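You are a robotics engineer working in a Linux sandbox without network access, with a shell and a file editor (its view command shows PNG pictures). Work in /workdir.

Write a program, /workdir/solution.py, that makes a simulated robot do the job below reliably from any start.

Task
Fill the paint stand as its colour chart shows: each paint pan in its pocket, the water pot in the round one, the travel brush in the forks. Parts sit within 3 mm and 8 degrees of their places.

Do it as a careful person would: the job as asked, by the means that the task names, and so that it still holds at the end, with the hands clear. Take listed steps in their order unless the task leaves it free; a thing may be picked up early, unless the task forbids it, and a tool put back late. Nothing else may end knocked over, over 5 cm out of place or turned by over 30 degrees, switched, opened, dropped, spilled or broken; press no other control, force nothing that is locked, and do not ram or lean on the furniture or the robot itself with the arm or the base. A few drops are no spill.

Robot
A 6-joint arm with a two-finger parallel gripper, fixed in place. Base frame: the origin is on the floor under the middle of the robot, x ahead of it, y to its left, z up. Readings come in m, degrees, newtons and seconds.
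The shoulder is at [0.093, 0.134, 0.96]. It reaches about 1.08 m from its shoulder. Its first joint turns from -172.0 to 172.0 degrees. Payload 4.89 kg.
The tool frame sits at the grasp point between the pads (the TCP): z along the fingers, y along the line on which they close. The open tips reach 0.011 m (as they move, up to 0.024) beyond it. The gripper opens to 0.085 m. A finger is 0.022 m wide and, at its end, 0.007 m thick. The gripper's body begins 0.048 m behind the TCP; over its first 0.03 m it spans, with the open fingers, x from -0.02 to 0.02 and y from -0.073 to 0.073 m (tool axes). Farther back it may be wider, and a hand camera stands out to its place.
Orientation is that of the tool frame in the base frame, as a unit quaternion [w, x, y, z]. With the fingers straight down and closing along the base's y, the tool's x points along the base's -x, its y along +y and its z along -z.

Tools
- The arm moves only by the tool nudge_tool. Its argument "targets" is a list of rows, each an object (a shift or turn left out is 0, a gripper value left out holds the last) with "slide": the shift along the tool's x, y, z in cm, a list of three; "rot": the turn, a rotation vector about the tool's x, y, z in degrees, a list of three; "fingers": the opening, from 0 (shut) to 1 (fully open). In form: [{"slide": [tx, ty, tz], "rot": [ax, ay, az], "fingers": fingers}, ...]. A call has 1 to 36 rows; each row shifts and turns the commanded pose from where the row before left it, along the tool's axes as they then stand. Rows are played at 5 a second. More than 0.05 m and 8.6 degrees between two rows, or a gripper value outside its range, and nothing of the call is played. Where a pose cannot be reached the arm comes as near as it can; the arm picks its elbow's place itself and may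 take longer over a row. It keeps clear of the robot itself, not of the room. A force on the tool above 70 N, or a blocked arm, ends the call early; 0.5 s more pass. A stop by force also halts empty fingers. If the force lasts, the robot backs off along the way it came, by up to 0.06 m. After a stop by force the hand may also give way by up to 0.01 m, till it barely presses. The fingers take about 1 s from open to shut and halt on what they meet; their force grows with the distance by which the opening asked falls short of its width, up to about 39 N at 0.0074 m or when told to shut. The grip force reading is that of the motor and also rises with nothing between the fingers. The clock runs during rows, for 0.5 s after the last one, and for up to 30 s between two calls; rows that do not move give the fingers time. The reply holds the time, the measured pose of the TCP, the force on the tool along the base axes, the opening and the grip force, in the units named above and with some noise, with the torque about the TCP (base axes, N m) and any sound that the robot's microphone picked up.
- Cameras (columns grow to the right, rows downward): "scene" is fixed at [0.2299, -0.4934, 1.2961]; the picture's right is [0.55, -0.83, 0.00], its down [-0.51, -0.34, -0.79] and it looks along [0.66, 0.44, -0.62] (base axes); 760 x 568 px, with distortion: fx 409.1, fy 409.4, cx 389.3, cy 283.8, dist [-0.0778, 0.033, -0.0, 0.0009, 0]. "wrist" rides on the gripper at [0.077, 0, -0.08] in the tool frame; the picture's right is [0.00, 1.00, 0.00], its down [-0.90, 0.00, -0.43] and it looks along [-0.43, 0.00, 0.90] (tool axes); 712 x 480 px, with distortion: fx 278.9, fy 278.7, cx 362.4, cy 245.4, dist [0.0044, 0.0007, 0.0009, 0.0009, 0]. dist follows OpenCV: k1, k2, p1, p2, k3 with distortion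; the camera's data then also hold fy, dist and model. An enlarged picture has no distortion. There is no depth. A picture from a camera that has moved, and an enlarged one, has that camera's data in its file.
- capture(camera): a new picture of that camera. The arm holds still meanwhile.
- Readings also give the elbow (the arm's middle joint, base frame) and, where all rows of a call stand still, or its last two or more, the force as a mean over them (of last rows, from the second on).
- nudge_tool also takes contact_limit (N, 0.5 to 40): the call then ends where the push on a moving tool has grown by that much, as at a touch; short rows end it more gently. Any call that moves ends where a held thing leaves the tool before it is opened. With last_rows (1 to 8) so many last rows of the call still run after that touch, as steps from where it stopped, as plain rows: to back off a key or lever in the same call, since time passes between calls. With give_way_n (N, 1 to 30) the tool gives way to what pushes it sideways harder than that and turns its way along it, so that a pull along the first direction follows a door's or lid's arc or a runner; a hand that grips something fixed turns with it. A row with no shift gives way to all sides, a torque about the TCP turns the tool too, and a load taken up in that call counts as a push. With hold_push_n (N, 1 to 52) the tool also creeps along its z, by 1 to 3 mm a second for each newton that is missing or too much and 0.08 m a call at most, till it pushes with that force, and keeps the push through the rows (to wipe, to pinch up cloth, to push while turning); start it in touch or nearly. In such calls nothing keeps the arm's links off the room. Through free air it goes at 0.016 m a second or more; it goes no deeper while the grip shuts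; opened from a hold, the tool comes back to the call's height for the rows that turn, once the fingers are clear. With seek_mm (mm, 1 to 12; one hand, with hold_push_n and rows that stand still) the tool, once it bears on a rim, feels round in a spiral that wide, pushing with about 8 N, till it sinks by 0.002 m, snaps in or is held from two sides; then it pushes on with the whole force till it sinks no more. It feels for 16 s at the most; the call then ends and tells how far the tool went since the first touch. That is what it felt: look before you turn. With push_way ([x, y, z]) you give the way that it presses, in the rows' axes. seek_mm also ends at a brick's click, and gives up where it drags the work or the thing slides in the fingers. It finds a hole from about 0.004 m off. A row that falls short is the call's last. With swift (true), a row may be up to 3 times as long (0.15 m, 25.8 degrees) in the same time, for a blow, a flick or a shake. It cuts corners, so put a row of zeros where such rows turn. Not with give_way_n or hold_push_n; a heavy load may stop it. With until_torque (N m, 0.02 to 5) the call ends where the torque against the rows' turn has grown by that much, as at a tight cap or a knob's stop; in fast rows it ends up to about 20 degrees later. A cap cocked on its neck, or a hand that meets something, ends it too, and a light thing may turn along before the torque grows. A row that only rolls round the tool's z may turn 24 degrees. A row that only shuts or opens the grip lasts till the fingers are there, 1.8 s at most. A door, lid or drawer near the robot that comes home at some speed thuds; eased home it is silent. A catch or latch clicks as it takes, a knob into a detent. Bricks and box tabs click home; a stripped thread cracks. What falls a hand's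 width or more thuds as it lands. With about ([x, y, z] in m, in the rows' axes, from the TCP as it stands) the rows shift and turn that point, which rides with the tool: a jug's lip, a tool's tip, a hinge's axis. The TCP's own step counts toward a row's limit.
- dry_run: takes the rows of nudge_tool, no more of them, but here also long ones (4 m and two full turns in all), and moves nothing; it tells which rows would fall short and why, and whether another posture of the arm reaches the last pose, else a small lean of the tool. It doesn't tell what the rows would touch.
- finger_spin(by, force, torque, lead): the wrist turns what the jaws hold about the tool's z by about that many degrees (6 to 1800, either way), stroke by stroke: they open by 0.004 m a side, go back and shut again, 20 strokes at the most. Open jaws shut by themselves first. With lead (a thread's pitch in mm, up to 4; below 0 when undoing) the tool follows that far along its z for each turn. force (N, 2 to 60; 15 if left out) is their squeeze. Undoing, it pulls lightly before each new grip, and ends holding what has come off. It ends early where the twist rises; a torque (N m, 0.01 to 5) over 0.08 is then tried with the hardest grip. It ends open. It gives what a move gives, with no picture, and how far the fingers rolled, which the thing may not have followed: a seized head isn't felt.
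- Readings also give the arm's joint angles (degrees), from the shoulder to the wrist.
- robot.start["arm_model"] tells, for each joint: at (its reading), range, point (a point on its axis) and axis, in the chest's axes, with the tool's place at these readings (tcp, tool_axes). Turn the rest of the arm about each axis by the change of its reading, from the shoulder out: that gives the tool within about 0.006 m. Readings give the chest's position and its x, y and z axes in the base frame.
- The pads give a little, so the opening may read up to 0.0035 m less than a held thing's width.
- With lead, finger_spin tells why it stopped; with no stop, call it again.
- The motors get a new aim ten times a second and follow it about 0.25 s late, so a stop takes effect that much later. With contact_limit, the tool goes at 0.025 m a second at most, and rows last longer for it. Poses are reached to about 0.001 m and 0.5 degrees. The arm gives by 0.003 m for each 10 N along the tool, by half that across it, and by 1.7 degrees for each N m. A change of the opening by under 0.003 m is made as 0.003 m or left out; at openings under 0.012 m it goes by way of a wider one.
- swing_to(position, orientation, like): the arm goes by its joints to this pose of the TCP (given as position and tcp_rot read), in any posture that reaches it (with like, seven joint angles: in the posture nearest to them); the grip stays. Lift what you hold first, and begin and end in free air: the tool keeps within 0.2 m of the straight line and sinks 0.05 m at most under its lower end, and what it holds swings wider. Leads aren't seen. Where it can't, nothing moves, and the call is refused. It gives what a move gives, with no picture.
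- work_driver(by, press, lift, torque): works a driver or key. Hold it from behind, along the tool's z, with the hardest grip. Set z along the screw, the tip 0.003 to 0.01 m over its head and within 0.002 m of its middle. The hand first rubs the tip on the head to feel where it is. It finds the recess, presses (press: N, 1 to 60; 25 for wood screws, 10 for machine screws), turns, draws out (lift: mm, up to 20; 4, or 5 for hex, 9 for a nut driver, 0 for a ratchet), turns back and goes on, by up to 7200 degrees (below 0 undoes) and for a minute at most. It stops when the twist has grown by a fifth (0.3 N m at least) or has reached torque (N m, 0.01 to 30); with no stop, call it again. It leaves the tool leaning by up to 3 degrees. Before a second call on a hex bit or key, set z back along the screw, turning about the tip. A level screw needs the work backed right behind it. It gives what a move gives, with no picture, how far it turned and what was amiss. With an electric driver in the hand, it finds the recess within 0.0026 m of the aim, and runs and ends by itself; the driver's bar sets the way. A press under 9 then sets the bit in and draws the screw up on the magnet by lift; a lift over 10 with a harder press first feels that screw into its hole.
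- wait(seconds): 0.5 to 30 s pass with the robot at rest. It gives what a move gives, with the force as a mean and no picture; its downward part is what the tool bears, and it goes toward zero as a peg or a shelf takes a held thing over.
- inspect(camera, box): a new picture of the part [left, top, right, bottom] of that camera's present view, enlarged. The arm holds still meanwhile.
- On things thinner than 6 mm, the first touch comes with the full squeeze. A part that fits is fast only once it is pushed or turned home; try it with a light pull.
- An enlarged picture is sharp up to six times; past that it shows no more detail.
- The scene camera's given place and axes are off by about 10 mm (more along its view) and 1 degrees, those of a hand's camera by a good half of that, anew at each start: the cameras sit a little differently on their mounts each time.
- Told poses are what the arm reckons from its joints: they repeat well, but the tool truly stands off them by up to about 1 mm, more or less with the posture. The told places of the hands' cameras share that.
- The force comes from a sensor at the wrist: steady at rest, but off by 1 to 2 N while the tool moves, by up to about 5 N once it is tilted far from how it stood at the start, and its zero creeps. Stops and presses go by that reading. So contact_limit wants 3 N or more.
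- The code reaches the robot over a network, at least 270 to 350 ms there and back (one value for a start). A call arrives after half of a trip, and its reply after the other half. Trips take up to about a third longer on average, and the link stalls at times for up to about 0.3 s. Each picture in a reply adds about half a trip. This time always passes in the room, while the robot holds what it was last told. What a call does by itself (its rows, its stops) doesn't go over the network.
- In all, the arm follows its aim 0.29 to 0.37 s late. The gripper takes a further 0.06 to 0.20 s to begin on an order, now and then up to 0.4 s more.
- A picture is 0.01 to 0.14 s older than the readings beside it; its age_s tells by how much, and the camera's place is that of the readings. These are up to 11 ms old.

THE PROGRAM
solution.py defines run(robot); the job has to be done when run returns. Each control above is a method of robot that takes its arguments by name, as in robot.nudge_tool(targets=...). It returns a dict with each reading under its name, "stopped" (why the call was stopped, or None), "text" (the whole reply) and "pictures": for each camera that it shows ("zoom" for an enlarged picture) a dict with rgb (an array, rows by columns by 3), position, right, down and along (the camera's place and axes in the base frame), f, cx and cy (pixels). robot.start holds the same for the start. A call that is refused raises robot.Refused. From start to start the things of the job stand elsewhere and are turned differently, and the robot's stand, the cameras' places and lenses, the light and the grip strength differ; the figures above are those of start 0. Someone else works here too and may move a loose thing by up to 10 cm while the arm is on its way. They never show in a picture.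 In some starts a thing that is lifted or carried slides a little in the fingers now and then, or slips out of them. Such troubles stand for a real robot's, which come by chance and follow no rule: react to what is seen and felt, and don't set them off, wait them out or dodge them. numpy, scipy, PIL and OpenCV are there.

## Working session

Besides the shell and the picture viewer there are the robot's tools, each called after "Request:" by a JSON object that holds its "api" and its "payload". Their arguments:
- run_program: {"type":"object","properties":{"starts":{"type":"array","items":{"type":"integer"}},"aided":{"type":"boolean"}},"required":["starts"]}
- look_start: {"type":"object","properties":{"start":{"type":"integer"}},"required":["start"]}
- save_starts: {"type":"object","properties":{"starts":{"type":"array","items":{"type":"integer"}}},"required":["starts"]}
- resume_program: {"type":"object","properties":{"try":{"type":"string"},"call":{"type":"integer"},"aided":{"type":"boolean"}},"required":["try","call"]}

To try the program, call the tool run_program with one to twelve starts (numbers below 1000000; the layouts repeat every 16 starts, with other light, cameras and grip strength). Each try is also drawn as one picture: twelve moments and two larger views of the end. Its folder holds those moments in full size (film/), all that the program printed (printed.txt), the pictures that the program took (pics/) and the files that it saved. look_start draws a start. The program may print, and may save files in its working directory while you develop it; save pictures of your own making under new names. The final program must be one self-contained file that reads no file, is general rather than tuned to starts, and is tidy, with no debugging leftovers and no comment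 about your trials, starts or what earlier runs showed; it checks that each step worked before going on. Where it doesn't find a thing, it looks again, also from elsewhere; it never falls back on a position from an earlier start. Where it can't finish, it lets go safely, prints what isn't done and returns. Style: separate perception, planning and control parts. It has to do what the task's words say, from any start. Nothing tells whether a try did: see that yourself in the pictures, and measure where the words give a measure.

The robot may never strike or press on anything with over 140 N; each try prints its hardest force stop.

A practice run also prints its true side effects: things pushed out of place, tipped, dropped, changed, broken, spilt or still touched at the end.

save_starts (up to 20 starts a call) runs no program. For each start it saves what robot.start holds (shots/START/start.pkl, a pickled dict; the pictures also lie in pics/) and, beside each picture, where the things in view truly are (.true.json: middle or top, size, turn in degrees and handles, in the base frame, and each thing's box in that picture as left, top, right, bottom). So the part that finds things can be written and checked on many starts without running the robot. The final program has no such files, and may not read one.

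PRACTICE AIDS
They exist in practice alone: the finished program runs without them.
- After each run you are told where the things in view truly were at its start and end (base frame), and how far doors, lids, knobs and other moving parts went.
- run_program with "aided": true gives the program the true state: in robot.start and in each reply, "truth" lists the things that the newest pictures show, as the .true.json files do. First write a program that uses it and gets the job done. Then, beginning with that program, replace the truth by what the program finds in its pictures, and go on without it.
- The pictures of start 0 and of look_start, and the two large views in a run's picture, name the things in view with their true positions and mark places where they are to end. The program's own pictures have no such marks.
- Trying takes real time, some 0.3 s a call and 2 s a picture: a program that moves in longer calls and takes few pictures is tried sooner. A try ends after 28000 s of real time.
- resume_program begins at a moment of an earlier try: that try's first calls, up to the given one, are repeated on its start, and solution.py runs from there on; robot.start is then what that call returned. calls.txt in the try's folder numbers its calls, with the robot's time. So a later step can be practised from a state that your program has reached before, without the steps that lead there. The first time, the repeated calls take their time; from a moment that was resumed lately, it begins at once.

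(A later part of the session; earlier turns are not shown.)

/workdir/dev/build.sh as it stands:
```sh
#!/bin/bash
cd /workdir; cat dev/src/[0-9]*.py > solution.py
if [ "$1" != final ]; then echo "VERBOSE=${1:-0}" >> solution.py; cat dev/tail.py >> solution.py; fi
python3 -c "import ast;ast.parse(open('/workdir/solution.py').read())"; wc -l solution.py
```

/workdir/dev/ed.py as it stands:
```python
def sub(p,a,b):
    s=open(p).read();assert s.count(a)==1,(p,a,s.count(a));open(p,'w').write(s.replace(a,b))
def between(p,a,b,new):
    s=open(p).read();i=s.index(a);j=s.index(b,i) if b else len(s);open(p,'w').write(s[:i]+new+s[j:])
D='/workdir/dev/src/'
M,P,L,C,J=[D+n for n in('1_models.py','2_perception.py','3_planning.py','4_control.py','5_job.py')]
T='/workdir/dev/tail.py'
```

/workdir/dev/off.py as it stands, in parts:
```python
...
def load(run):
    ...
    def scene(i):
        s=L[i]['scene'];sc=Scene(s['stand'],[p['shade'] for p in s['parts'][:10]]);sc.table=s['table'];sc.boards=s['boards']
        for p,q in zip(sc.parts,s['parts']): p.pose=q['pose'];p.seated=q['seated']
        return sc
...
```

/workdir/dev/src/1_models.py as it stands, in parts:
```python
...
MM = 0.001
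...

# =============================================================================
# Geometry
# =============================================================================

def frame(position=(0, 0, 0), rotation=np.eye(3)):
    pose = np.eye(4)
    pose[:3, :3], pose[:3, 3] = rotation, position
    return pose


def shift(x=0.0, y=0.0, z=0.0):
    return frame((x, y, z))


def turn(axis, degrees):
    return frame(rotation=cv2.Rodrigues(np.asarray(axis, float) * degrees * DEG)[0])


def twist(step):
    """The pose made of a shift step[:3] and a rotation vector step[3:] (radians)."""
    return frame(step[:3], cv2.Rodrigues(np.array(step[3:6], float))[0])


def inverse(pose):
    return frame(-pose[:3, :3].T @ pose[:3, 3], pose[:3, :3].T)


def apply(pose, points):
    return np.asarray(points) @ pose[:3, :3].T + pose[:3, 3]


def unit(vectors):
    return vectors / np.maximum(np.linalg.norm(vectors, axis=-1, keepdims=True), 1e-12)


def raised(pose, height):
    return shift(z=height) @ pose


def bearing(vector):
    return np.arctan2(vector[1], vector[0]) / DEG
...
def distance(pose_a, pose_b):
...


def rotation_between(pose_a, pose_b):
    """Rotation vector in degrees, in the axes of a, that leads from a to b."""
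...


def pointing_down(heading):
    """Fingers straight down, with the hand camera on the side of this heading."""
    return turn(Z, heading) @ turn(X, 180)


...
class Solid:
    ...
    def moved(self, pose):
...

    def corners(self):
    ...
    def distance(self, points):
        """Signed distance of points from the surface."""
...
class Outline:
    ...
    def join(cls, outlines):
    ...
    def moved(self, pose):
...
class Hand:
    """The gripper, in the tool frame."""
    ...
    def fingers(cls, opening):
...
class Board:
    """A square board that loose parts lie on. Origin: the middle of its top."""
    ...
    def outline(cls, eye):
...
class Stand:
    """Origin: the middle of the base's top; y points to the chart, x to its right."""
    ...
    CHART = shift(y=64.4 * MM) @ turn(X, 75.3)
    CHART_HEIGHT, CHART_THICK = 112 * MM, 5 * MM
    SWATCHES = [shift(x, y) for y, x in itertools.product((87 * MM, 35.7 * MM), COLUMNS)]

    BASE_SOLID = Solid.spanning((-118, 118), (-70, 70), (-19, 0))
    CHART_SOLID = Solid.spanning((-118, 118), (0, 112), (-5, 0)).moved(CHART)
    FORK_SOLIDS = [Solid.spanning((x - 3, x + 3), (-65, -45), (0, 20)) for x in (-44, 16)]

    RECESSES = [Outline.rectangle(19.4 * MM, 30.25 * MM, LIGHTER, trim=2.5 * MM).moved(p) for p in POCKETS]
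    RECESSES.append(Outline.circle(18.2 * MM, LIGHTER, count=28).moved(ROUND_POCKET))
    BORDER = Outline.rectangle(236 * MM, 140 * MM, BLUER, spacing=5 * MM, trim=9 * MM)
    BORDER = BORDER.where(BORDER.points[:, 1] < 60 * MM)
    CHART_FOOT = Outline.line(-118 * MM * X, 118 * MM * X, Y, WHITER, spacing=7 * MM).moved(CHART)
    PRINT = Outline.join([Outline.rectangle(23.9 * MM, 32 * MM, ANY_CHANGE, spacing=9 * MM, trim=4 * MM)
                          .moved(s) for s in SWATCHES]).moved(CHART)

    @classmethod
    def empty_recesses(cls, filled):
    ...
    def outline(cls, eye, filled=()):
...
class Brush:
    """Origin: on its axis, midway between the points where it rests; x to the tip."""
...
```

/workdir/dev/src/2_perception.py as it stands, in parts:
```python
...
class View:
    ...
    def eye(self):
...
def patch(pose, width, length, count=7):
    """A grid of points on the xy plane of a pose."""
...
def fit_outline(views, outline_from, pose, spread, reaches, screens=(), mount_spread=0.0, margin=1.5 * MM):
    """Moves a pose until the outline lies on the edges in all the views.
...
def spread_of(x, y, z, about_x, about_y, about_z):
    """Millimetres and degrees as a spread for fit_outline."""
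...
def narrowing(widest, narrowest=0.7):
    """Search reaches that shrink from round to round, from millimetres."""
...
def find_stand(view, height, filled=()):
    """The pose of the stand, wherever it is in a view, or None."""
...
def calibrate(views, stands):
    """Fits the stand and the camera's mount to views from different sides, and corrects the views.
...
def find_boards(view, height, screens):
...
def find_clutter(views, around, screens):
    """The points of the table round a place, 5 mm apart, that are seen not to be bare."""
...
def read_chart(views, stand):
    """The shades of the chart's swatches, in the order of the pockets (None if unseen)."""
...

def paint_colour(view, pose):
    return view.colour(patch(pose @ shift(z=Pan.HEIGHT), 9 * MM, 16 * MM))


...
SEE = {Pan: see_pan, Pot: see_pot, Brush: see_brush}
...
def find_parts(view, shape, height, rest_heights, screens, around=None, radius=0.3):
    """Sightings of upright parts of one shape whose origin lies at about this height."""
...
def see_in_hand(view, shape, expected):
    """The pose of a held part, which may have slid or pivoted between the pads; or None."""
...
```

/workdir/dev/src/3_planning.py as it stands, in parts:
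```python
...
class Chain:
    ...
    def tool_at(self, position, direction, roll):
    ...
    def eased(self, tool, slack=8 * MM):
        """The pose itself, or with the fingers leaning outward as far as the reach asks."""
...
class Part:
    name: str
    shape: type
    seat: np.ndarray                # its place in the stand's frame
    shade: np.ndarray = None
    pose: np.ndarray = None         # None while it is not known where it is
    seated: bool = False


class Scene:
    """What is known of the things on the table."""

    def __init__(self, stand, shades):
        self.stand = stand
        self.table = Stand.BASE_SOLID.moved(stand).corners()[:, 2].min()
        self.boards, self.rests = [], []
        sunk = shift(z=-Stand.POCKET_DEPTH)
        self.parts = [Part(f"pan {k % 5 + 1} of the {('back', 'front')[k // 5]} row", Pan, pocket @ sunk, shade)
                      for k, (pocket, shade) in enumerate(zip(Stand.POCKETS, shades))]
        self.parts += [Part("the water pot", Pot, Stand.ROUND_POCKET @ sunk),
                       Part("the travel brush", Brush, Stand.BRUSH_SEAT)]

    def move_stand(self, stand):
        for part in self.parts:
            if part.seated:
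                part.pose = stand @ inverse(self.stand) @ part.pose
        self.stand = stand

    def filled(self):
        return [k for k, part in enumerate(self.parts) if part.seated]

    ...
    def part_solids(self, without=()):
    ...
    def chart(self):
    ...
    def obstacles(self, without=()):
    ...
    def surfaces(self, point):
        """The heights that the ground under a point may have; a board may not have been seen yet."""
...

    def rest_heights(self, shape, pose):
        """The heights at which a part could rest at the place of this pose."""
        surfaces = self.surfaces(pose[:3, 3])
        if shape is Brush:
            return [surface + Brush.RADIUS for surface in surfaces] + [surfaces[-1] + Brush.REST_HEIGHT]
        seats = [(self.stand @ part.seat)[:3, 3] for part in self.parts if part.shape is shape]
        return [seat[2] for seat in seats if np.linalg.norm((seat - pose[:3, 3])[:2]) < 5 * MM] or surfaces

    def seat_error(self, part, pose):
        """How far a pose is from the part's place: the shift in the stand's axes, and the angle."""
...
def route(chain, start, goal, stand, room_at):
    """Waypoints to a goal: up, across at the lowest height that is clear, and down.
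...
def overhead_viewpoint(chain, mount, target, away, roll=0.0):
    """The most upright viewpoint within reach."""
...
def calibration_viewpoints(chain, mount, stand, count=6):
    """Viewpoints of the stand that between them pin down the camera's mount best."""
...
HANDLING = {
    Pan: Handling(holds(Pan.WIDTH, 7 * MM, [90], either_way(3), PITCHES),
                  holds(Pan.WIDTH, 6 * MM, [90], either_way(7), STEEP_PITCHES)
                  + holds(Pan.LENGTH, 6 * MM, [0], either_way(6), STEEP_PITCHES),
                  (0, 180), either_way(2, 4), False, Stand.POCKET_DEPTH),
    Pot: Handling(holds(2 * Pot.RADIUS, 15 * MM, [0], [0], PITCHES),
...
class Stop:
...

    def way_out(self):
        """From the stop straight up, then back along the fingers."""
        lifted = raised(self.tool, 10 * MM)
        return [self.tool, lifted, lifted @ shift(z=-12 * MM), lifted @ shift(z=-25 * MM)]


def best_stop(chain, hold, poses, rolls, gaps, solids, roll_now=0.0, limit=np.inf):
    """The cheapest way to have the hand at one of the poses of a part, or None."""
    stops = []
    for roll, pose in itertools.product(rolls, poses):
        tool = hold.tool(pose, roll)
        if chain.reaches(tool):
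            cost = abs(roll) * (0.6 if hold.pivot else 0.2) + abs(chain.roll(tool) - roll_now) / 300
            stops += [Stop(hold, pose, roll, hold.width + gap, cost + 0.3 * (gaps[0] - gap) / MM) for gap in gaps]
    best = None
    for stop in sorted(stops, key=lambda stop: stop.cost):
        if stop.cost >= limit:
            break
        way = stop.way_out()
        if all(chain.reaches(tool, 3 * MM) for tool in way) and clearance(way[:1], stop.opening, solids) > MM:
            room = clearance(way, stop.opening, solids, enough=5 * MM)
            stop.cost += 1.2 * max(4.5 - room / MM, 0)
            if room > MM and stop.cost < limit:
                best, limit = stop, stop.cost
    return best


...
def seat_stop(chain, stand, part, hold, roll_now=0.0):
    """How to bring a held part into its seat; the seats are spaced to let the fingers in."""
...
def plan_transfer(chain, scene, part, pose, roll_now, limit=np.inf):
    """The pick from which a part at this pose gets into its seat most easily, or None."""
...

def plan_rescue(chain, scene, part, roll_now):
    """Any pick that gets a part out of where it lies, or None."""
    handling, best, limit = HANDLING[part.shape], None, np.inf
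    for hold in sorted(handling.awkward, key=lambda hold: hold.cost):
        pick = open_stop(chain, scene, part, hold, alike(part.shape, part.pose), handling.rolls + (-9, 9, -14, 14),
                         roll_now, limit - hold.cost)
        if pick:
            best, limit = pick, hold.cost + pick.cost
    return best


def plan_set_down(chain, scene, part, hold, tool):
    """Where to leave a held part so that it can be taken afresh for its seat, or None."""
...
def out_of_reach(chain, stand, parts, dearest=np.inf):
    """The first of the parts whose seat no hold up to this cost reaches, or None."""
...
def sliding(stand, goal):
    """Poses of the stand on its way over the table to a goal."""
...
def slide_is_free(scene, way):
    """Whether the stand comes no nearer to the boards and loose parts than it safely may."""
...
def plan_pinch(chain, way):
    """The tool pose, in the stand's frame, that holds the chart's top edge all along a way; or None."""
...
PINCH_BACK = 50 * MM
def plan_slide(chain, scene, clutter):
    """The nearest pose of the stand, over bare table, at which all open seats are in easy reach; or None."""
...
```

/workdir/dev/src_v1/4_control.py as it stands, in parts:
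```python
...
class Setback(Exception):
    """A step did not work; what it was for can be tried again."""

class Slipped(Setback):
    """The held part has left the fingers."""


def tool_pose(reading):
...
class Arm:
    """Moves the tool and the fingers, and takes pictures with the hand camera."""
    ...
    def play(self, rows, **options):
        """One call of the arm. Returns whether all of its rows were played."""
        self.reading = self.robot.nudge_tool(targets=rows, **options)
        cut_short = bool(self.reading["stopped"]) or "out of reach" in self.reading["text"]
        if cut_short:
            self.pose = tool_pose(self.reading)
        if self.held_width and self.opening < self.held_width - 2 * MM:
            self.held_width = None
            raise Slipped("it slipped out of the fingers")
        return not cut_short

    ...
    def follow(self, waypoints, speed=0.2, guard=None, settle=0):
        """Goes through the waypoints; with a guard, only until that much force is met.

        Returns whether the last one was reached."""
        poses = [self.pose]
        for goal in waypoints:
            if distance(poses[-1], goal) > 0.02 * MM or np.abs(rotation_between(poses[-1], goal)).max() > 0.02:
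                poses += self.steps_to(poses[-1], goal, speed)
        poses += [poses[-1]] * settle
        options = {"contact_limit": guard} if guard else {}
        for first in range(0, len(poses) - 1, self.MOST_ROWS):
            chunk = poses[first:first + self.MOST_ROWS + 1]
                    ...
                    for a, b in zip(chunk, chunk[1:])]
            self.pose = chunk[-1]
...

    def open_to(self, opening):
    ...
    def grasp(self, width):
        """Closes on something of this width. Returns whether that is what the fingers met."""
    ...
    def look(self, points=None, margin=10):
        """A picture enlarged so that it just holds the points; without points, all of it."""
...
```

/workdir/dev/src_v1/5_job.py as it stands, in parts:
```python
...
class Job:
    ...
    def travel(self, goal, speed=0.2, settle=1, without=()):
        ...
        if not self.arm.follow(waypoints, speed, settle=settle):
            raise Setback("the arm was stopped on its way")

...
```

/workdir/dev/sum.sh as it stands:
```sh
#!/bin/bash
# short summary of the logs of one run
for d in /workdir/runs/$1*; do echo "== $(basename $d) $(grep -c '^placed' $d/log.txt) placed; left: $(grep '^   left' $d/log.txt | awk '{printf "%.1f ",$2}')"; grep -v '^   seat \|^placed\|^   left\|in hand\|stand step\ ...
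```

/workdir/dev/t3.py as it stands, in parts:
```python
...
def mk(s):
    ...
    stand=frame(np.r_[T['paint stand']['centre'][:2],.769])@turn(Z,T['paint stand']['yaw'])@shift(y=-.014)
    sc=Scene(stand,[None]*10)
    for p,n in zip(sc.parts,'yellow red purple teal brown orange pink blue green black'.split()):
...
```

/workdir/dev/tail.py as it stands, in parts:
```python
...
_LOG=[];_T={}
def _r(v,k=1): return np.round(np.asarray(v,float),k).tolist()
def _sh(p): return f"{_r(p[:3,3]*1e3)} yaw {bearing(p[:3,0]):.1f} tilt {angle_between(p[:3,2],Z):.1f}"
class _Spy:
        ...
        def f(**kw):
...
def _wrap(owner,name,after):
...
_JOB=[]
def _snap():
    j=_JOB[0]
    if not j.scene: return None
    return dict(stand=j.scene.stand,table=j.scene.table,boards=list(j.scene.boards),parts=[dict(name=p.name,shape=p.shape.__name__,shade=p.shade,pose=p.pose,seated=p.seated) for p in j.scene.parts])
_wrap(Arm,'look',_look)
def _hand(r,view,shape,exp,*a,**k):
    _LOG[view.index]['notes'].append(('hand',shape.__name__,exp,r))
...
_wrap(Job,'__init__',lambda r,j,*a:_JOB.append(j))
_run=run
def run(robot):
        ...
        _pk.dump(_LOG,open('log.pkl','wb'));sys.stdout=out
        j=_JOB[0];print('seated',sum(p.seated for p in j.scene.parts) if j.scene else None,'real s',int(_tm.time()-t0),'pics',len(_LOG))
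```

View /workdir/runs/010_start14/film.png

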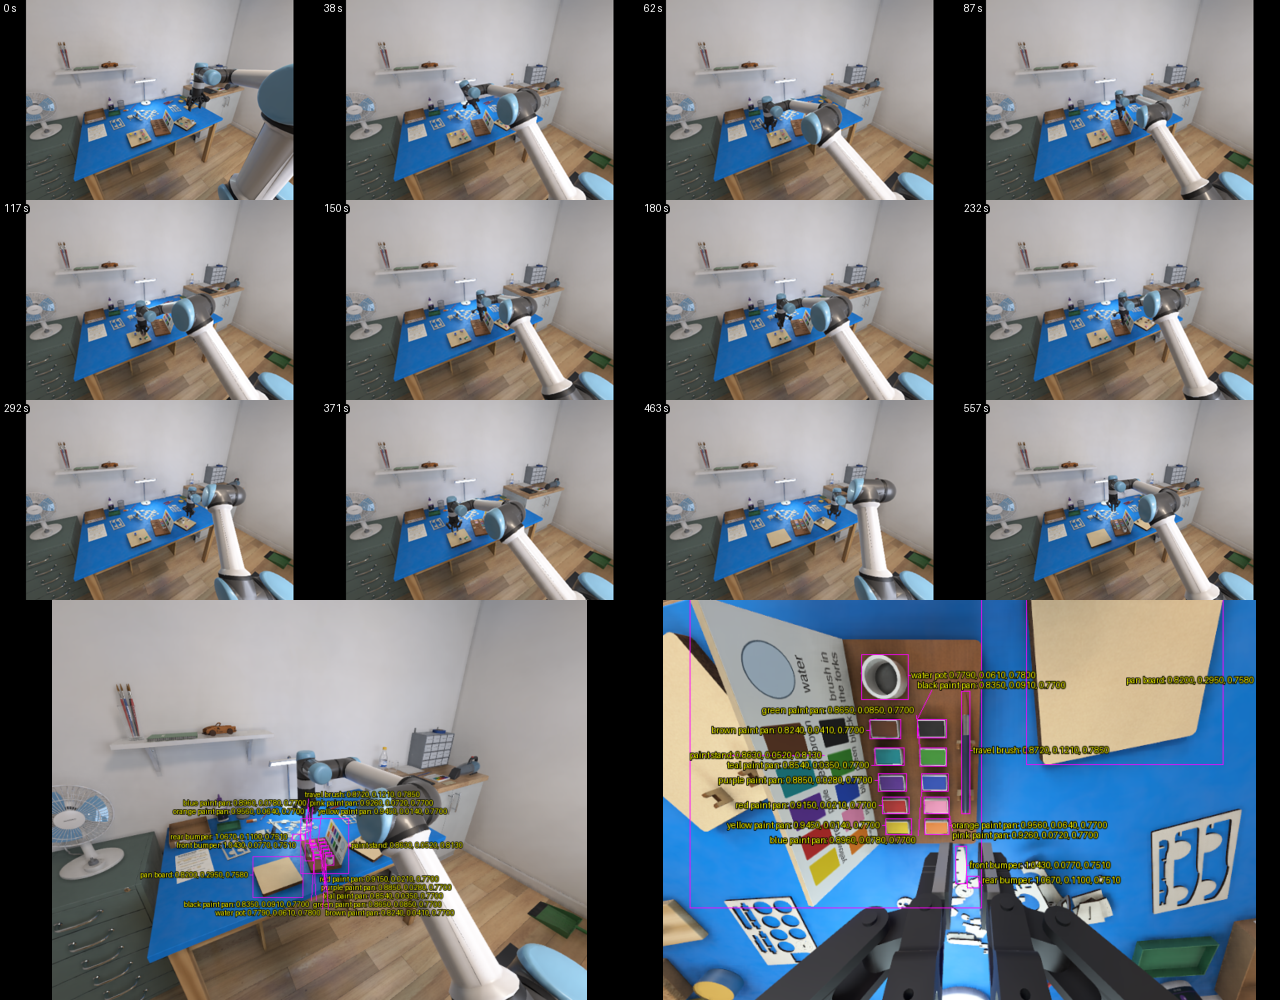

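```bash
cd /workdir/dev; cat > /tmp/e.py <<'E'
import sys; sys.path.insert(0,'/workdir/dev')
from ed import *
between(L,'    def __init__(self, stand, shades):','    def move_stand', '''    def __init__(self):
        self.stand, self.table = None, None
        self.boards, self.rests = [], []
        sunk = shift(z=-Stand.POCKET_DEPTH)
        self.parts = [Part(f"pan {k % 5 + 1} of the {('back', 'front')[k // 5]} row", Pan, pocket @ sunk)
                      for k, pocket in enumerate(Stand.POCKETS)]
        self.parts += [Part("the water pot", Pot, Stand.ROUND_POCKET @ sunk),
                       Part("the travel brush", Brush, Stand.BRUSH_SEAT)]

    def set_stand(self, stand):
        self.stand = stand
        self.table = Stand.BASE_SOLID.moved(stand).corners()[:, 2].min()

''')
sub(L,'''    def filled(self):
''','''    def note_board(self, board):
        self.boards = [other for other in self.boards if distance(other, board) > 0.14] + [board]

    def note_part(self, part, pose):
        offset, angle = self.seat_error(part, pose)
        part.pose, part.seated = pose, bool(np.linalg.norm(offset) < 1.8 * MM and angle < 4)
        ground = self.surfaces(pose[:3, 3])[-1]
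        if part.shape is Brush and ground < self.stand[2, 3] - MM and abs(pose[2, 3] - ground - Brush.REST_HEIGHT) < MM:
            self.rests = [rest.moved(pose) for rest in Brush.REST_SOLIDS]

    def filled(self):
''')
sub(L,'''    seated: bool = False

''','''    seated: bool = False

    def forget(self):
        self.pose, self.seated = None, False

''')
sub(L,'''    def way_out(self):
        """From the stop straight up, then back along the fingers."""
        lifted = raised(self.tool, 10 * MM)
        return [self.tool, lifted, lifted @ shift(z=-12 * MM), lifted @ shift(z=-25 * MM)]
''','''
def way_out(tool):
    """From a pose straight up, then back along the fingers."""
    lifted = raised(tool, 10 * MM)
    return [tool, lifted, lifted @ shift(z=-12 * MM), lifted @ shift(z=-25 * MM)]
''')
sub(L,'way = stop.way_out()','way = way_out(stop.tool)')
sub(L,'''def plan_rescue(''','''def easiest(chain, scene, parts, roll_now):
    """The first of the parts that lies free, or else the one that is least hemmed in."""
    costs = []
    for part in parts:
        pick = part.pose is not None and plan_transfer(chain, scene, part, part.pose, roll_now)
        if part.pose is None or (pick and pick.cost < 1.5):
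            return part
        costs.append(pick.cost if pick else np.inf)
    return parts[int(np.argmin(costs))]


def plan_rescue(''')
sub(M,'''def pointing_down(''','''def close(pose_a, pose_b, length, degrees):
    return distance(pose_a, pose_b) < length and np.linalg.norm(rotation_between(pose_a, pose_b)) < degrees


def pointing_down(''')
sub(C,'''        self.reading = self.robot.nudge_tool(targets=rows, **options)
''','''        try:
            self.reading = self.robot.nudge_tool(targets=rows, **options)
        except self.robot.Refused as refusal:
            self.pose = tool_pose(self.reading)
            raise Setback(f"the arm refused a move: {refusal}") from None
''')
sub(C,'''            if distance(poses[-1], goal) > 0.02 * MM or np.abs(rotation_between(poses[-1], goal)).max() > 0.02:
''','''            if not close(poses[-1], goal, 0.02 * MM, 0.02):
''')
sub(C,'''class Slipped(Setback):
    """The held part has left the fingers."""
''','''class NotFound(Setback):
    """Something was looked for everywhere in vain."""
''')
sub(C,'raise Slipped(','raise Setback(')
open(C,'a').write('''

class Pilot:
    """Brings the hand, and the part in it, from place to place clear of the scene."""

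    def __init__(self, arm, scene):
        self.arm, self.scene = arm, scene
        self.part, self.hold = None, None       # what was last taken, and how

    def load(self):
        """The solid of the held part in the tool frame, or None."""
        return self.part.shape.SOLID.moved(self.hold.held) if self.part and self.arm.held_width else None

    def roll(self):
        return self.arm.chain.roll(self.arm.pose)

    def travel(self, goal, speed=0.2, guard=None, settle=1):
        waypoints = [goal]
        if self.scene.stand is not None:
            room_at = partial(clearance, opening=self.arm.opening, solids=self.scene.obstacles(), load=self.load())
            waypoints = route(self.arm.chain, self.arm.pose, goal, self.scene.stand, room_at)
        if not self.arm.follow(waypoints, speed, guard, settle):
            raise Setback("the arm was stopped on its way")

    def back_off(self):
        way = way_out(self.arm.pose)
        self.arm.follow([self.arm.chain.eased(tool, 3 * MM) for tool in (way[1], way[-1])], speed=0.05, settle=1)

    def lower(self, tool, speed, force):
        """Feels its way to just under a pose. Returns how far above it the hand came to rest."""
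        self.arm.follow([raised(tool, -1.5 * MM)], speed, guard=force)
        return (tool_pose(self.arm.reading) - tool)[2, 3]
''')
open(J,'w').write('''

# =============================================================================
# The job
# =============================================================================

class Scout:
    """Moves the hand camera about to keep the scene up to date."""
    BENCH_HEIGHTS = (0.77, 0.73, 0.81)
    LOOKOUTS = [(0.74, -0.04, 1.11), (0.72, 0.04, 1.11), (0.70, 0.25, 1.11), (0.70, -0.33, 1.11),
                (0.55, 0.0, 1.11), (0.84, 0.0, 1.11)]

    def __init__(self, pilot):
        self.pilot, self.arm, self.scene, self.chain = pilot, pilot.arm, pilot.scene, pilot.arm.chain

    def look_from(self, tool, points=None, margin=0):
        self.pilot.travel(tool, settle=2)
        if not self.arm.held_width and self.arm.opening < Hand.WIDEST - 5 * MM:
            self.arm.open_to(Hand.WIDEST)
        return self.arm.look(points, margin)

    def overviews(self):
        for lookout in self.LOOKOUTS:
            yield self.look_from(self.chain.eased(self.chain.tool_at(np.array(lookout), -Z, 0)))

    def stand_views(self, count, enlarged=True):
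        """Views of the stand from different sides."""
        for tool in calibration_viewpoints(self.chain, self.arm.mount, self.scene.stand, count):
            yield self.look_from(tool, apply(self.scene.stand, Stand.EXTENT) if enlarged else None, margin=20)

    # --- the stand -----------------------------------------------------------

    def survey(self):
        """Finds the stand, calibrates the camera on it, reads the chart and finds the parts."""
        for overview in self.overviews():
            stands = (find_stand(overview, height) for height in self.BENCH_HEIGHTS)
            stand = next((stand for stand in stands if stand is not None), None)
            if stand is not None and self.study_stand(stand):
                overview.pose = overview.told @ self.arm.mount_error
                self.note_boards(overview)
                self.search(self.scene.parts, [board[:3, 3] for board in self.scene.boards])
                return
        raise NotFound("the paint stand was not found")

    def study_stand(self, stand):
        self.scene.set_stand(stand)
        sights = [(view, find_stand(view, stand[2, 3])) for view in self.stand_views(6)]
        views, stands = ([sight[k] for sight in sights if sight[1] is not None] for k in (0, 1))
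        stand = calibrate(views, stands) if len(views) >= 4 else None
        shades = [None] if stand is None else read_chart(views, stand)
        if any(shade is None for shade in shades):
            return False
        self.arm.mount_error = inverse(views[0].told) @ views[0].pose
        self.scene.set_stand(stand)
        for part, shade in zip(self.scene.parts, shades):
            part.shade = shade
        return True

    def track_stand(self, view):
        """Refines the stand's pose from a view. Returns whether it was seen where it was thought to be."""
        scene, load = self.scene, self.pilot.load()
        screens = scene.part_solids() + ([load.moved(view.tool)] if load else [])
        fit = fit_outline([view], partial(Stand.outline, filled=scene.filled()), scene.stand,
                          spread_of(2, 2, 0.3, 0.15, 0.15, 1), narrowing(2.5, 0.5), screens)
        found = fit.support > 0.7 and fit.seen > 0.1
        if found:
            scene.move_stand(fit.pose)
        return found

    def locate_stand(self, view):
        """Makes sure of the stand's pose: from this view, or, if it has been moved, from others."""
        if self.track_stand(view):
            return
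        scene = self.scene
        for view in itertools.chain([self.arm.look()], self.overviews()):
            if self.track_stand(view):
                return
            stand = find_stand(view, scene.stand[2, 3], scene.filled())
            if stand is not None:
                scene.move_stand(stand)
                self.track_stand(view)
                return
        raise NotFound("the paint stand is no longer found")

    def clutter(self):
        scene = self.scene
        views = list(self.stand_views(3, enlarged=False))
        for view in views:
            self.note_boards(view)
        self.locate_stand(views[-1])
        return find_clutter(views, (*scene.stand[:2, 3], scene.table), scene.obstacles()[1:])

    # --- the parts -----------------------------------------------------------

    def note_boards(self, view):
        for board in find_boards(view, self.scene.table + Board.THICK, [self.scene.chart()]):
            self.scene.note_board(board)

    def observe(self, view, shape, height, around=None, radius=0.3):
        """Updates the poses of the loose parts of one shape that a view shows, and returns those parts."""
        scene, seen = self.scene, []
        sightings = find_parts(view, shape, height, partial(scene.rest_heights, shape), [scene.chart()], around, radius)
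        parts = [part for part in scene.parts if part.shape is shape]
        mismatch = np.array([[mismatch_of(sighting, part.shade) for sighting in sightings] for part in parts])
        for row, column in zip(*linear_sum_assignment(np.minimum(mismatch, MISMATCH))):
            if mismatch[row, column] < MISMATCH and not parts[row].seated:
                scene.note_part(parts[row], sightings[column].pose)
                seen.append(parts[row])
        return seen

    def search(self, parts, likely):
        """Looks at the likely spots, then all round the stand, until it has seen all of these parts."""
        scene = self.scene
        spots = [scene.stand[:3, 3] + (x, y, 0) for x in (-0.1, 0.08) for y in np.arange(-2, 3) * 0.2]
        spots.sort(key=lambda spot: np.linalg.norm(spot - self.arm.pose[:3, 3]))
        for spot in likely + spots:
            target = np.r_[spot[:2], scene.table + Board.THICK]
            tool = overhead_viewpoint(self.chain, self.arm.mount, target, 0.26)
            if tool is None:
                continue
            view = self.look_from(tool, patch(frame(target), 0.24, 0.24, 3))
            self.note_boards(view)
            self.track_stand(view)
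            for shape, height in scene.usual_heights():
                self.observe(view, shape, height)
            for shape in {part.shape for part in parts if part.pose is None}:
                self.observe(view, shape, scene.table + Brush.RADIUS * (shape is Brush))
            if all(part.pose is not None for part in parts):
                return

    def find(self, part):
        part.forget()
        self.search([part], [self.arm.pose[:3, 3]])
        if part.pose is None:
            raise NotFound("it is not found lying upright anywhere")

    def still_there(self, part):
        """Looks at a part and its neighbours from where the hand is. Returns whether it has stayed put."""
        before, scene = part.pose, self.scene
        middle = apply(before, part.shape.SOLID.pose[:3, 3])
        size = 2 * part.shape.SOLID.half.max() + 0.08
        view = self.arm.look(patch(frame(middle), size, size, 3), margin=0)
        for shape, height in scene.usual_heights():
            if shape is not part.shape and shape is not Brush:
                self.observe(view, shape, height, middle, size)
        if part not in self.observe(view, part.shape, before[2, 3], middle, size):
            self.pilot.back_off()
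            self.find(part)
            return False
        return distance(part.pose, before) < 6 * MM

    def measure_hold(self):
        pilot = self.pilot
        view = self.arm.look(pilot.load().moved(self.arm.pose).corners(), margin=14)
        pose = see_in_hand(view, pilot.part.shape, view.tool @ pilot.hold.held)
        if pose is not None:
            pilot.hold = replace(pilot.hold, held=inverse(view.tool) @ pose)

    def sits(self, part, view):
        """Whether a view shows the part in its seat."""
        scene = self.scene
        sighting = SEE[part.shape](view, scene.stand @ part.seat, spread_of(2, 2, 0, 0, 0, 3), narrowing(1.5),
                                   [scene.chart()] + scene.part_solids([part]))
        if sighting and mismatch_of(sighting, part.shade) < MISMATCH:
            scene.note_part(part, sighting.pose)
            return part.seated
        return False

    def check_seats(self):
        """Looks the stand over, and forgets the parts that no view shows in their seats."""
        doubtful = [part for part in self.scene.parts if part.seated]
        for view in self.stand_views(3):
            self.locate_stand(view)
            doubtful = [part for part in doubtful if not self.sits(part, view)]
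            if not doubtful:
                return
        for part in doubtful:
            part.forget()


class Job:
    ROUNDS, ATTEMPTS, SLIDES = 3, 4, 4
    NUDGES = np.array([(0, 0), (0, 0), (0.9, 0), (-0.9, 0), (0, 0.7), (0, -0.7)]) * MM

    def __init__(self, robot):
        self.arm, self.scene = Arm(robot), Scene()
        self.chain = self.arm.chain
        self.pilot = Pilot(self.arm, self.scene)
        self.scout = Scout(self.pilot)
        self.slides_left = self.SLIDES
        self.way_back = np.eye(4)       # from the stand to where it was before the hand slid it

    # --- one part ------------------------------------------------------------

    def plan_pick(self, part):
        """The pick, and whether it can go straight on to the seat."""
        direct = plan_transfer(self.chain, self.scene, part, part.pose, self.pilot.roll())
        stop = direct or plan_rescue(self.chain, self.scene, part, self.pilot.roll())
        if stop is None:
            raise Setback("there is no room or reach to take it")
        return stop, bool(direct)

    def pick(self, part):
        """Takes a part from where it lies. Returns whether the hold suits its seat."""
        arm, pilot, confirmed = self.arm, self.pilot, False
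        for _ in range(5):
            stop, direct = self.plan_pick(part)
            way = way_out(stop.tool)
            if abs(arm.opening - stop.opening) > MM:
                arm.open_to(stop.opening)
            if not (confirmed and close(arm.pose, way[-1], 8 * MM, 5)):
                pilot.travel(way[-1])
            if confirmed:
                break
            confirmed = self.scout.still_there(part)
        else:
            raise Setback("it does not stay where it is seen")
        if not arm.follow(way[2::-1], speed=0.025, guard=5, settle=1):
            raise Setback("the fingers met something on the way down")
        if not arm.grasp(stop.hold.width):
            arm.open_to(max(stop.opening, arm.opening + 5 * MM))
            raise Setback("the fingers did not close on it")
        pilot.part, pilot.hold = part, stop.hold
        part.forget()
        pilot.back_off()
        return direct

    def plan_seating(self, part):
        stop = seat_stop(self.chain, self.scene.stand, part, self.pilot.hold, self.pilot.roll())
        if stop is None:
            raise Setback("it cannot reach its place as it is held")
        return stop

    def line_up(self, part, height):
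        """Brings the held part over its seat until a fresh look at both agrees, and returns the stop."""
        pilot, scene = self.pilot, self.scene
        for _ in range(4):
            stop = self.plan_seating(part)
            seat = inverse(scene.stand) @ stop.pose
            pilot.travel(raised(stop.tool, height), speed=0.025, guard=7, settle=3)
            self.scout.measure_hold()
            window = Stand.BASE_SOLID.corners() * (0.75 if part.shape is Pan else 1.3)
            self.scout.locate_stand(self.arm.look(apply(stop.pose, window)))
            stop = replace(stop, hold=pilot.hold, pose=scene.stand @ seat)
            if close(self.arm.pose, raised(stop.tool, height), 2.5 * MM, 3):
                return stop
        raise Setback("it does not line up with its place")

    def place(self, part):
        """Puts the held part into its seat, lets go and checks it."""
        arm, pilot, scene = self.arm, self.pilot, self.scene
        sinks = HANDLING[part.shape].sinks
        hover = sinks + 11 * MM
        gate = frame(scene.stand[:3, :3] @ (0, -45 * MM, hover + 25 * MM)) @ self.plan_seating(part).tool
        pilot.travel(self.chain.eased(gate), speed=0.15)
        self.scout.locate_stand(arm.look(apply(scene.stand, Stand.BASE_SOLID.corners())))
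        for nudge in self.NUDGES:
            stop = self.line_up(part, hover)
            tool = stop.tool @ shift(*nudge)
            left = hover
            if arm.follow([raised(tool, hover - 2 * MM), raised(tool, sinks + 2 * MM)], 0.025, guard=5, settle=1):
                left = pilot.lower(tool, 0.006, force=4)
            if 1.3 * MM < left < sinks - 1.2 * MM:
                left = pilot.lower(tool, 0.006, force=7)
            if left < 2 * MM:
                break
            arm.follow([raised(tool, hover)], speed=0.03)
        else:
            raise Setback("it does not go in")
        arm.open_to(stop.opening)
        pilot.back_off()
        view = arm.look(apply(stop.pose, Stand.BASE_SOLID.corners() * 0.75))
        part.pose, part.seated = stop.pose, True
        self.scout.track_stand(view)
        if not self.scout.sits(part, view):
            self.scout.find(part)
        if not part.seated:
            raise Setback("it does not sit in its place")

    def set_down(self):
        """Leaves the held part on a free spot; if there is none, on what lies under the hand."""
        arm, pilot, part = self.arm, self.pilot, self.pilot.part
        self.scout.measure_hold()
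        stop = plan_set_down(self.chain, self.scene, part, pilot.hold, arm.pose)
        if stop:
            way = way_out(stop.tool)
            pilot.travel(way[-1], speed=0.15)
            if arm.follow([way[1]], speed=0.025, guard=5):
                pilot.lower(stop.tool, 0.008, force=4)
        else:
            pilot.lower(raised(arm.pose, self.scene.table - arm.pose[2, 3]), 0.015, force=4)
        part.pose = arm.pose @ pilot.hold.held
        arm.open_to(pilot.hold.width + 5 * MM)
        pilot.back_off()

    def recover(self):
        """After a setback: gets the hand empty and clear."""
        for _ in range(3):
            try:
                if self.arm.held_width and not self.pilot.load():
                    self.arm.open_to(30 * MM)
                self.pilot.back_off()
                if self.pilot.load():
                    self.set_down()
                return
            except Setback as setback:
                print(f"While letting go: {setback}.")

    def fit(self, part):
        """Gets one part into its seat."""
        for _ in range(self.ATTEMPTS):
            try:
                self.bring_seats_in_reach()
                if part.pose is None:
                    self.scout.find(part)
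                if not part.seated and not self.pick(part):
                    self.set_down()
                    continue
                if not part.seated:
                    self.place(part)
                return
            except Setback as setback:
                print(f"Setback with {part.name}: {setback}.")
                self.recover()
                if isinstance(setback, NotFound):
                    return

    # --- the stand -----------------------------------------------------------

    def slide_stand(self, way):
        """Takes the stand by the top of its chart and slides it along a way over the table."""
        arm, pilot, scene = self.arm, self.pilot, self.scene
        pinch, back = plan_pinch(self.chain, way), shift(z=-PINCH_BACK)
        arm.open_to(30 * MM)
        pilot.travel(way[0] @ pinch @ back, settle=2)
        if not arm.follow([way[0] @ pinch], speed=0.025, guard=5, settle=1):
            raise Setback("the fingers met something on the way to the chart")
        pilot.part = None
        if arm.grasp(Stand.CHART_THICK):
            arm.follow([pose @ pinch for pose in way[1:]], speed=0.025, guard=14, settle=1)
            scene.move_stand(arm.pose @ inverse(pinch))
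            self.way_back = inverse(scene.stand) @ way[0] @ self.way_back
        arm.open_to(30 * MM)
        arm.follow([arm.pose @ back], speed=0.05)
        self.scout.locate_stand(next(self.scout.stand_views(1)))

    def bring_seats_in_reach(self):
        scene = self.scene
        while self.slides_left and out_of_reach(self.chain, scene.stand, scene.missing()):
            self.slides_left -= 1
            goal = plan_slide(self.chain, scene, self.scout.clutter())
            if goal is None:
                self.slides_left = 0
            else:
                self.slide_stand(sliding(scene.stand, goal))

    def put_stand_back(self):
        for _ in range(3):
            if close(self.way_back, np.eye(4), 25 * MM, 15):
                return
            way = sliding(self.scene.stand, self.scene.stand @ self.way_back)
            while way and not (slide_is_free(self.scene, way) and plan_pinch(self.chain, way) is not None):
                way.pop()
            if len(way) > 1:
                self.slide_stand(way)

    # --- all of it -----------------------------------------------------------

    def fill(self):
        for shape in (Pan, Pot, Brush):
            waiting = [part for part in self.scene.missing() if part.shape is shape]
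            while waiting:
                part = easiest(self.chain, self.scene, waiting, self.pilot.roll())
                self.fit(part)
                waiting = [other for other in waiting if other is not part and not other.seated]

    def run(self):
        try:
            self.scout.survey()
        except Setback as setback:
            print(f"Nothing is done: {setback}.")
            return
        for _ in range(self.ROUNDS):
            self.fill()
            try:
                self.put_stand_back()
                self.scout.check_seats()
            except Setback as setback:
                print(f"Setback with the stand: {setback}.")
                self.recover()
                continue
            if not self.scene.missing():
                break
        missing = [part.name for part in self.scene.missing()]
        print(f"Not in place: {', '.join(missing)}." if missing else "The stand is filled.")


def run(robot):
    Job(robot).run()
''')
sub(L,'''    def rest_heights(self''','''    def usual_heights(self):
        """Each shape, and the height of its origin where it is laid out."""
        top = self.table + Board.THICK
        return [(Pan, top), (Pot, top), (Brush, top + Brush.REST_HEIGHT)]

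    def rest_heights(self''')
sub(M,'''
    RECESSES = [Outline''','''    EXTENT = np.vstack([BASE_SOLID.corners(), apply(CHART, np.c_[COLUMNS, np.full(5, 103 * MM), np.zeros(5)])])

    RECESSES = [Outline''')
sub(P,'''def paint_colour(''','''MISMATCH = 0.3      # from here on, a sighting is not taken for a part


def mismatch_of(sighting, shade):
    """How badly a sighting suits a part: a pan by its shade, the others by their outline."""
    return MISMATCH * (1 - sighting.support) if shade is None else np.linalg.norm(sighting.shade - shade)


def paint_colour(''')
sub('/workdir/dev/off.py',"sc=Scene(s['stand'],[p['shade'] for p in s['parts'][:10]]);","sc=Scene();sc.set_stand(s['stand']);")
sub('/workdir/dev/off.py',"p.pose=q['pose'];","p.pose=q['pose'];p.shade=q['shade'];")
sub('/workdir/dev/t3.py',"sc=Scene(stand,[None]*10)","sc=Scene();sc.set_stand(stand)")
between(T,'def _snap():','_wrap(Arm','''def _snap():
    sc=_JOB[0].scene
    if sc.stand is None: return None
    pl=_JOB[0].pilot
    return dict(stand=sc.stand,table=sc.table,boards=list(sc.boards),load=pl.load() and (pl.part.shape.__name__,pl.hold.held),parts=[dict(name=p.name,shape=p.shape.__name__,shade=p.shade,pose=p.pose,seated=p.seated) for p in sc.parts])
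''')
between(T,'def _hand(','_run=run','''def _p(*a): print(f'[{_T.get("n")}]',*a)
def _hand(r,view,shape,exp,*a,**k):
    _LOG[view.index]['notes'].append(('hand',shape.__name__,exp,r))
    if r is not None:
        ax=frame(exp[:3,3],view.tool[:3,:3]);d=inverse(ax)@r@inverse(exp)@ax
        _p(f'  v{view.index} in hand',_r(d[:3,3]*1e3,2),_r(rotation_between(np.eye(4),d)))
    else: _p(f'! v{view.index} NOT SEEN in hand')
_wrap(globals(),'see_in_hand',_hand)
def _cal(r,views,stands): 
    e=inverse(views[0].told)@views[0].pose
    _p('! calibration FAILED' if r is None else 'calibrated '+_sh(r),len(views),'mount',_r(e[:3,3]*1e3),_r(rotation_between(np.eye(4),e),2))
_wrap(globals(),'calibrate',_cal)
_wrap(globals(),'fit_outline',lambda r,*a,**k:_T.__setitem__('fit',r))
_ts=Scout.track_stand
def _ts2(s,view):
    a=s.scene.stand;r=_ts(s,view);d=inverse(a)@s.scene.stand;f=_T['fit']
    who=_tb.extract_stack()[-2].name
    if r or who!='search': _p(' ' if r else '!',f'v{view.index} track {who} {r} sup {f.support:.2f} seen {f.seen:.2f}',_r(d[:3,3]*1e3,2),_r(rotation_between(np.eye(4),d),2))
    return r
Scout.track_stand=_ts2
_wrap(globals(),'find_stand',lambda r,v,*a:_JOB[0].scene.parts[0].shade is not None and _p(f'! v{v.index} find_stand',r is not None and _sh(r)))
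def _pl(r,job,part):
    s=r[0];_p(f't={_T["t"]} {part.name}',_sh(part.pose),f'direct {r[1]} hold {s.hold.width*1e3:.0f}/{s.hold.cost:.1f} roll {s.roll} open {s.opening*1e3:.0f} cost {s.cost:.1f}')
_wrap(Job,'plan_pick',_pl)
_wrap(Pilot,'lower',lambda r,p,tool,speed,force:_p('  left',round(r*1e3,2),'guard',force,p.arm.reading['force'],bool(p.arm.reading['stopped'])))
def _sits(r,s,part,view):
    if part.pose is None: return
    o,a=s.scene.seat_error(part,part.pose)
    if not r or _tb.extract_stack()[-3].name=='place': _p(' ' if r else '!',f'v{view.index} sits',part.name,_r(o*1e3),round(a,1),r,f'sup {_T["fit"].support:.2f} seen {_T["fit"].seen:.2f}')
_wrap(Scout,'sits',_sits)
_wrap(Scout,'search',lambda r,s,parts,likely:_p(' ' if len(parts)>1 else '!',f'v{len(_LOG)-1} searched',[(p.name,p.pose is not None and _sh(p.pose)) for p in parts if len(parts)==1 or p.pose is None],'boards',len(s.scene.boards)))
_wrap(Job,'slide_stand',lambda r,j,way:_p('! slid from',_sh(way[0]),'goal',_sh(way[-1]),'got',_sh(j.scene.stand)))
_wrap(Job,'set_down',lambda r,j:_p('! set down',_sh(j.pilot.part.pose)))
_wrap(Job,'__init__',lambda r,j,*a:_JOB.append(j))
''')
sub(T,"print('seated',sum(p.seated for p in j.scene.parts) if j.scene else None,","print('seated',sum(p.seated for p in j.scene.parts),")
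open('/workdir/dev/sum.sh','w').write('''#!/bin/bash
# short summary of the logs of one run
for d in /workdir/runs/$1*; do echo "== $(basename $d) left: $(grep '  left' $d/log.txt | awk '{printf "%.1f%s ",$3,($5>4?"p":"")}')"; grep -v '^\\[[0-9]*\\]  \\|^\\[[0-9]*\\] t=\\|calibrated\\|^The stand is filled' $d/log.txt | cut -c1-${2:-200}; done
''')
E
python3 /tmp/e.py && ./build.sh 0 && python3 t3.py 1 2 4 10
```

```text
1918 solution.py
1 views 6
2 views 6 [1 w19/c0.8/r0/o29/3.3 1.0s] [5 RESCUE w30/c0.0/r0/o40/0.1 -> (np.float64(0.032), 'w19/c0.0/r0/o29/0.2') 4.3s]
4 views 6 OUT pan 2 of the back row slide (array([ 0.  , -0.01]), 10) 0.2s [0 w19/c1.2/r0/o29/3.7 0.7s] [3 w19/c3.0/r0/o29/0.2 0.7s] [4 w19/c0.8/r0/o26/4.5 1.1s] [6 w19/c3.8/r0/o29/0.3 1.0s]
10 views 6 OUT pan 1 of the back row slide (array([-0.08,  0.01]), 0) 1.4s
```

Request:
{"api": "run_program", "payload": {"starts": [2,4,10,12], "aided": true}}

```text
start 2: the program ran to its end; ended at 641 s after 254 calls; force stops 0; side effects: none; picture: runs/011_start2/film.png
truly, at the start (base frame, m): paint stand middle [0.849, -0.035, 0.813], turned 13.0 degrees; yellow paint pan middle [0.87, 0.297, 0.772], turned -82.0 degrees; orange paint pan middle [0.846, -0.298, 0.772], turned 13.0 degrees; red paint pan middle [0.82, 0.207, 0.772], turned 164.0 degrees; pink paint pan middle [0.739, -0.228, 0.772], turned -85.0 degrees; purple paint pan middle [0.87, 0.245, 0.772], turned -105.0 degrees; blue paint pan middle [0.774, 0.295, 0.772], turned -20.0 degrees; teal paint pan middle [0.807, -0.219, 0.772], turned -139.0 degrees; green paint pan middle [0.778, 0.218, 0.772], turned 94.0 degrees; brown paint pan middle [0.807, -0.266, 0.772], turned -80.0 degrees; black paint pan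 middle [0.822, 0.267, 0.772], turned -135.0 degrees; water pot middle [0.762, -0.322, 0.782], turned -75.0 degrees; travel brush middle [0.863, -0.25, 0.782], turned -75.0 degrees
truly, at the end (base frame, m): paint stand middle [0.849, -0.035, 0.813], turned 13.0 degrees; yellow paint pan middle [0.76, -0.036, 0.77], turned 13.0 degrees; orange paint pan middle [0.771, -0.086, 0.77], turned 13.0 degrees; red paint pan middle [0.789, -0.029, 0.77], turned -167.0 degrees; pink paint pan middle [0.801, -0.08, 0.77], turned 13.0 degrees; purple paint pan middle [0.82, -0.022, 0.77], turned -167.0 degrees; blue paint pan middle [0.832, -0.072, 0.77], turned 13.0 degrees; teal paint pan middle [0.85, -0.015, 0.77], turned -167.0 degrees; green paint pan middle [0.862, -0.065, 0.77], turned -167.0 degrees; brown paint pan middle [0.88, -0.008, 0.77], turned 13.0 degrees; black paint pan middle [0.892, -0.058, 0.77], turned -167.0 degrees; water pot middle [0.929, -0.006, 0.78], turned -42.0 degrees; travel brush middle [0.87, -0.101, 0.785], turned 13.0 degrees; brush board middle [0.808, -0.264, 0.768], turned -75.0 degrees; wood chip middle [1.028, -0.026, 0.751], turned -102.0 degrees; front bumper middle [1.043, 0.027, 0.751], turned -12.0 degrees
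seated 12 real s 568 pics 80

start 4: the program ran to its end; ended at 691 s after 263 calls; force stops 0; side effects: none; picture: runs/011_start4/film.png
truly, at the start (base frame, m): paint stand middle [0.92, -0.058, 0.813], turned 80.0 degrees; yellow paint pan middle [0.919, 0.231, 0.772], turned -85.0 degrees; orange paint pan middle [0.86, -0.341, 0.772], turned -97.0 degrees; red paint pan middle [0.87, 0.2, 0.772], turned -42.0 degrees; pink paint pan middle [0.808, -0.245, 0.772], turned -109.0 degrees; purple paint pan middle [0.92, 0.195, 0.772], turned -105.0 degrees; blue paint pan middle [0.856, 0.25, 0.772], turned 142.0 degrees; teal paint pan middle [0.868, -0.252, 0.772], turned -84.0 degrees; green paint pan middle [0.895, 0.138, 0.772], turned -73.0 degrees; brown paint pan middle [0.855, -0.307, 0.772], turned -104.0 degrees; black paint pan middle [0.826, 0.193, 0.772], turned -90.0 degrees; water pot middle [0.791, -0.339, 0.782], turned -99.0 degrees; travel brush middle [0.913, -0.315, 0.782], turned -99.0 degrees
truly, at the end (base frame, m): paint stand middle [0.922, -0.058, 0.813], turned 80.0 degrees; yellow paint pan middle [0.888, -0.141, 0.77], turned 80.0 degrees; orange paint pan middle [0.939, -0.15, 0.77], turned -100.0 degrees; red paint pan middle [0.893, -0.111, 0.77], turned -100.0 degrees; pink paint pan middle [0.945, -0.119, 0.77], turned -100.0 degrees; purple paint pan middle [0.899, -0.08, 0.77], turned 80.0 degrees; blue paint pan middle [0.95, -0.089, 0.77], turned 80.0 degrees; teal paint pan middle [0.904, -0.05, 0.77], turned 80.0 degrees; green paint pan middle [0.955, -0.058, 0.77], turned -100.0 degrees; brown paint pan middle [0.909, -0.019, 0.77], turned -100.0 degrees; black paint pan middle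 [0.961, -0.028, 0.77], turned 80.0 degrees; water pot middle [0.927, 0.027, 0.78], turned -80.0 degrees; travel brush middle [0.992, -0.063, 0.785], turned 80.0 degrees; wood chip middle [1.078, -0.077, 0.751], turned -102.0 degrees; front bumper middle [1.093, -0.023, 0.751], turned -12.0 degrees; rear bumper middle [1.117, 0.01, 0.751], turned -49.0 degrees
seated 12 real s 605 pics 80

start 10: the program ran to its end; ended at 1140 s after 419 calls; force stops 0; side effects: none; picture: runs/011_start10/film.png
truly, at the start (base frame, m): paint stand middle [0.959, -0.048, 0.813], turned -178.0 degrees; yellow paint pan middle [0.927, 0.246, 0.772], turned -87.0 degrees; orange paint pan middle [0.895, -0.354, 0.772], turned -8.0 degrees; red paint pan middle [0.872, 0.141, 0.772], turned 5.0 degrees; pink paint pan middle [0.838, -0.25, 0.772], turned -98.0 degrees; purple paint pan middle [0.944, 0.2, 0.772], turned -65.0 degrees; blue paint pan middle [0.874, 0.245, 0.772], turned -20.0 degrees; teal paint pan middle [0.898, -0.246, 0.772], turned -73.0 degrees; green paint pan middle [0.968, 0.141, 0.772], turned -65.0 degrees; brown paint pan middle [0.896, -0.302, 0.772], turned -93.0 degrees; black paint pan middle [0.914, 0.163, 0.772], turned -89.0 degrees; water pot middle [0.839, -0.346, 0.782], turned -88.0 degrees; travel brush middle [0.954, -0.299, 0.782], turned -88.0 degrees
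truly, at the end (base frame, m): paint stand middle [0.958, -0.045, 0.813], turned -178.0 degrees; yellow paint pan middle [1.047, -0.062, 0.77], turned -178.0 degrees; orange paint pan middle [1.045, -0.01, 0.77], turned 2.0 degrees; red paint pan middle [1.016, -0.063, 0.77], turned 2.0 degrees; pink paint pan middle [1.014, -0.011, 0.77], turned -178.0 degrees; purple paint pan middle [0.985, -0.064, 0.77], turned -178.0 degrees; blue paint pan middle [0.983, -0.012, 0.77], turned 2.0 degrees; teal paint pan middle [0.954, -0.065, 0.77], turned 2.0 degrees; green paint pan middle [0.952, -0.013, 0.77], turned 2.0 degrees; brown paint pan middle [0.923, -0.066, 0.77], turned -178.0 degrees; black paint pan middle [0.921, -0.014, 0.77], turned -178.0 degrees; water pot middle [0.874, -0.058, 0.78], turned -66.0 degrees; travel brush middle [0.949, 0.024, 0.785], turned -178.0 degrees
seated 12 real s 1091 pics 153

start 12: the program ran to its end; ended at 959 s after 342 calls; force stops 0; side effects: none; picture: runs/011_start12/film.png
truly, at the start (base frame, m): paint stand middle [0.907, -0.102, 0.813], turned 65.0 degrees; yellow paint pan middle [0.92, 0.197, 0.772], turned -82.0 degrees; orange paint pan middle [0.868, -0.399, 0.772], turned -10.0 degrees; red paint pan middle [0.821, 0.117, 0.772], turned 129.0 degrees; pink paint pan middle [0.814, -0.293, 0.772], turned -100.0 degrees; purple paint pan middle [0.92, 0.145, 0.772], turned -105.0 degrees; blue paint pan middle [0.824, 0.195, 0.772], turned -20.0 degrees; teal paint pan middle [0.874, -0.291, 0.772], turned -75.0 degrees; green paint pan middle [0.918, 0.091, 0.772], turned -65.0 degrees; brown paint pan middle [0.87, -0.347, 0.772], turned -95.0 degrees; black paint pan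 middle [0.87, 0.153, 0.772], turned 153.0 degrees; water pot middle [0.812, -0.389, 0.782], turned -90.0 degrees; travel brush middle [0.928, -0.346, 0.782], turned -90.0 degrees; pan board middle [0.87, 0.145, 0.758], turned -90.0 degrees
truly, at the end (base frame, m): paint stand middle [0.867, -0.085, 0.813], turned 55.0 degrees; yellow paint pan middle [0.8, -0.145, 0.77], turned 55.0 degrees; orange paint pan middle [0.842, -0.175, 0.77], turned 54.0 degrees; red paint pan middle [0.818, -0.12, 0.77], turned -124.0 degrees; pink paint pan middle [0.86, -0.15, 0.77], turned 55.0 degrees; purple paint pan middle [0.983, 0.05, 0.757], turned 123.0 degrees; blue paint pan middle [0.878, -0.125, 0.77], turned 55.0 degrees; teal paint pan middle [0.854, -0.07, 0.77], turned 55.0 degrees; green paint pan middle [0.896, -0.1, 0.77], turned -125.0 degrees; brown paint pan middle [0.872, -0.044, 0.77], turned 55.0 degrees; black paint pan middle [0.914, -0.074, 0.77], turned -125.0 degrees; water pot middle [0.907, -0.01, 0.78], turned -58.0 degrees; travel brush middle [0.927, -0.12, 0.785], turned 55.0 degrees; brush board middle [0.871, -0.345, 0.768], turned -90.0 degrees; front bumper middle [1.093, -0.073, 0.751], turned -12.0 degrees; pan board middle [0.87, 0.145, 0.758], turned -90.0 degrees
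seated 11 real s 834 pics 116
```

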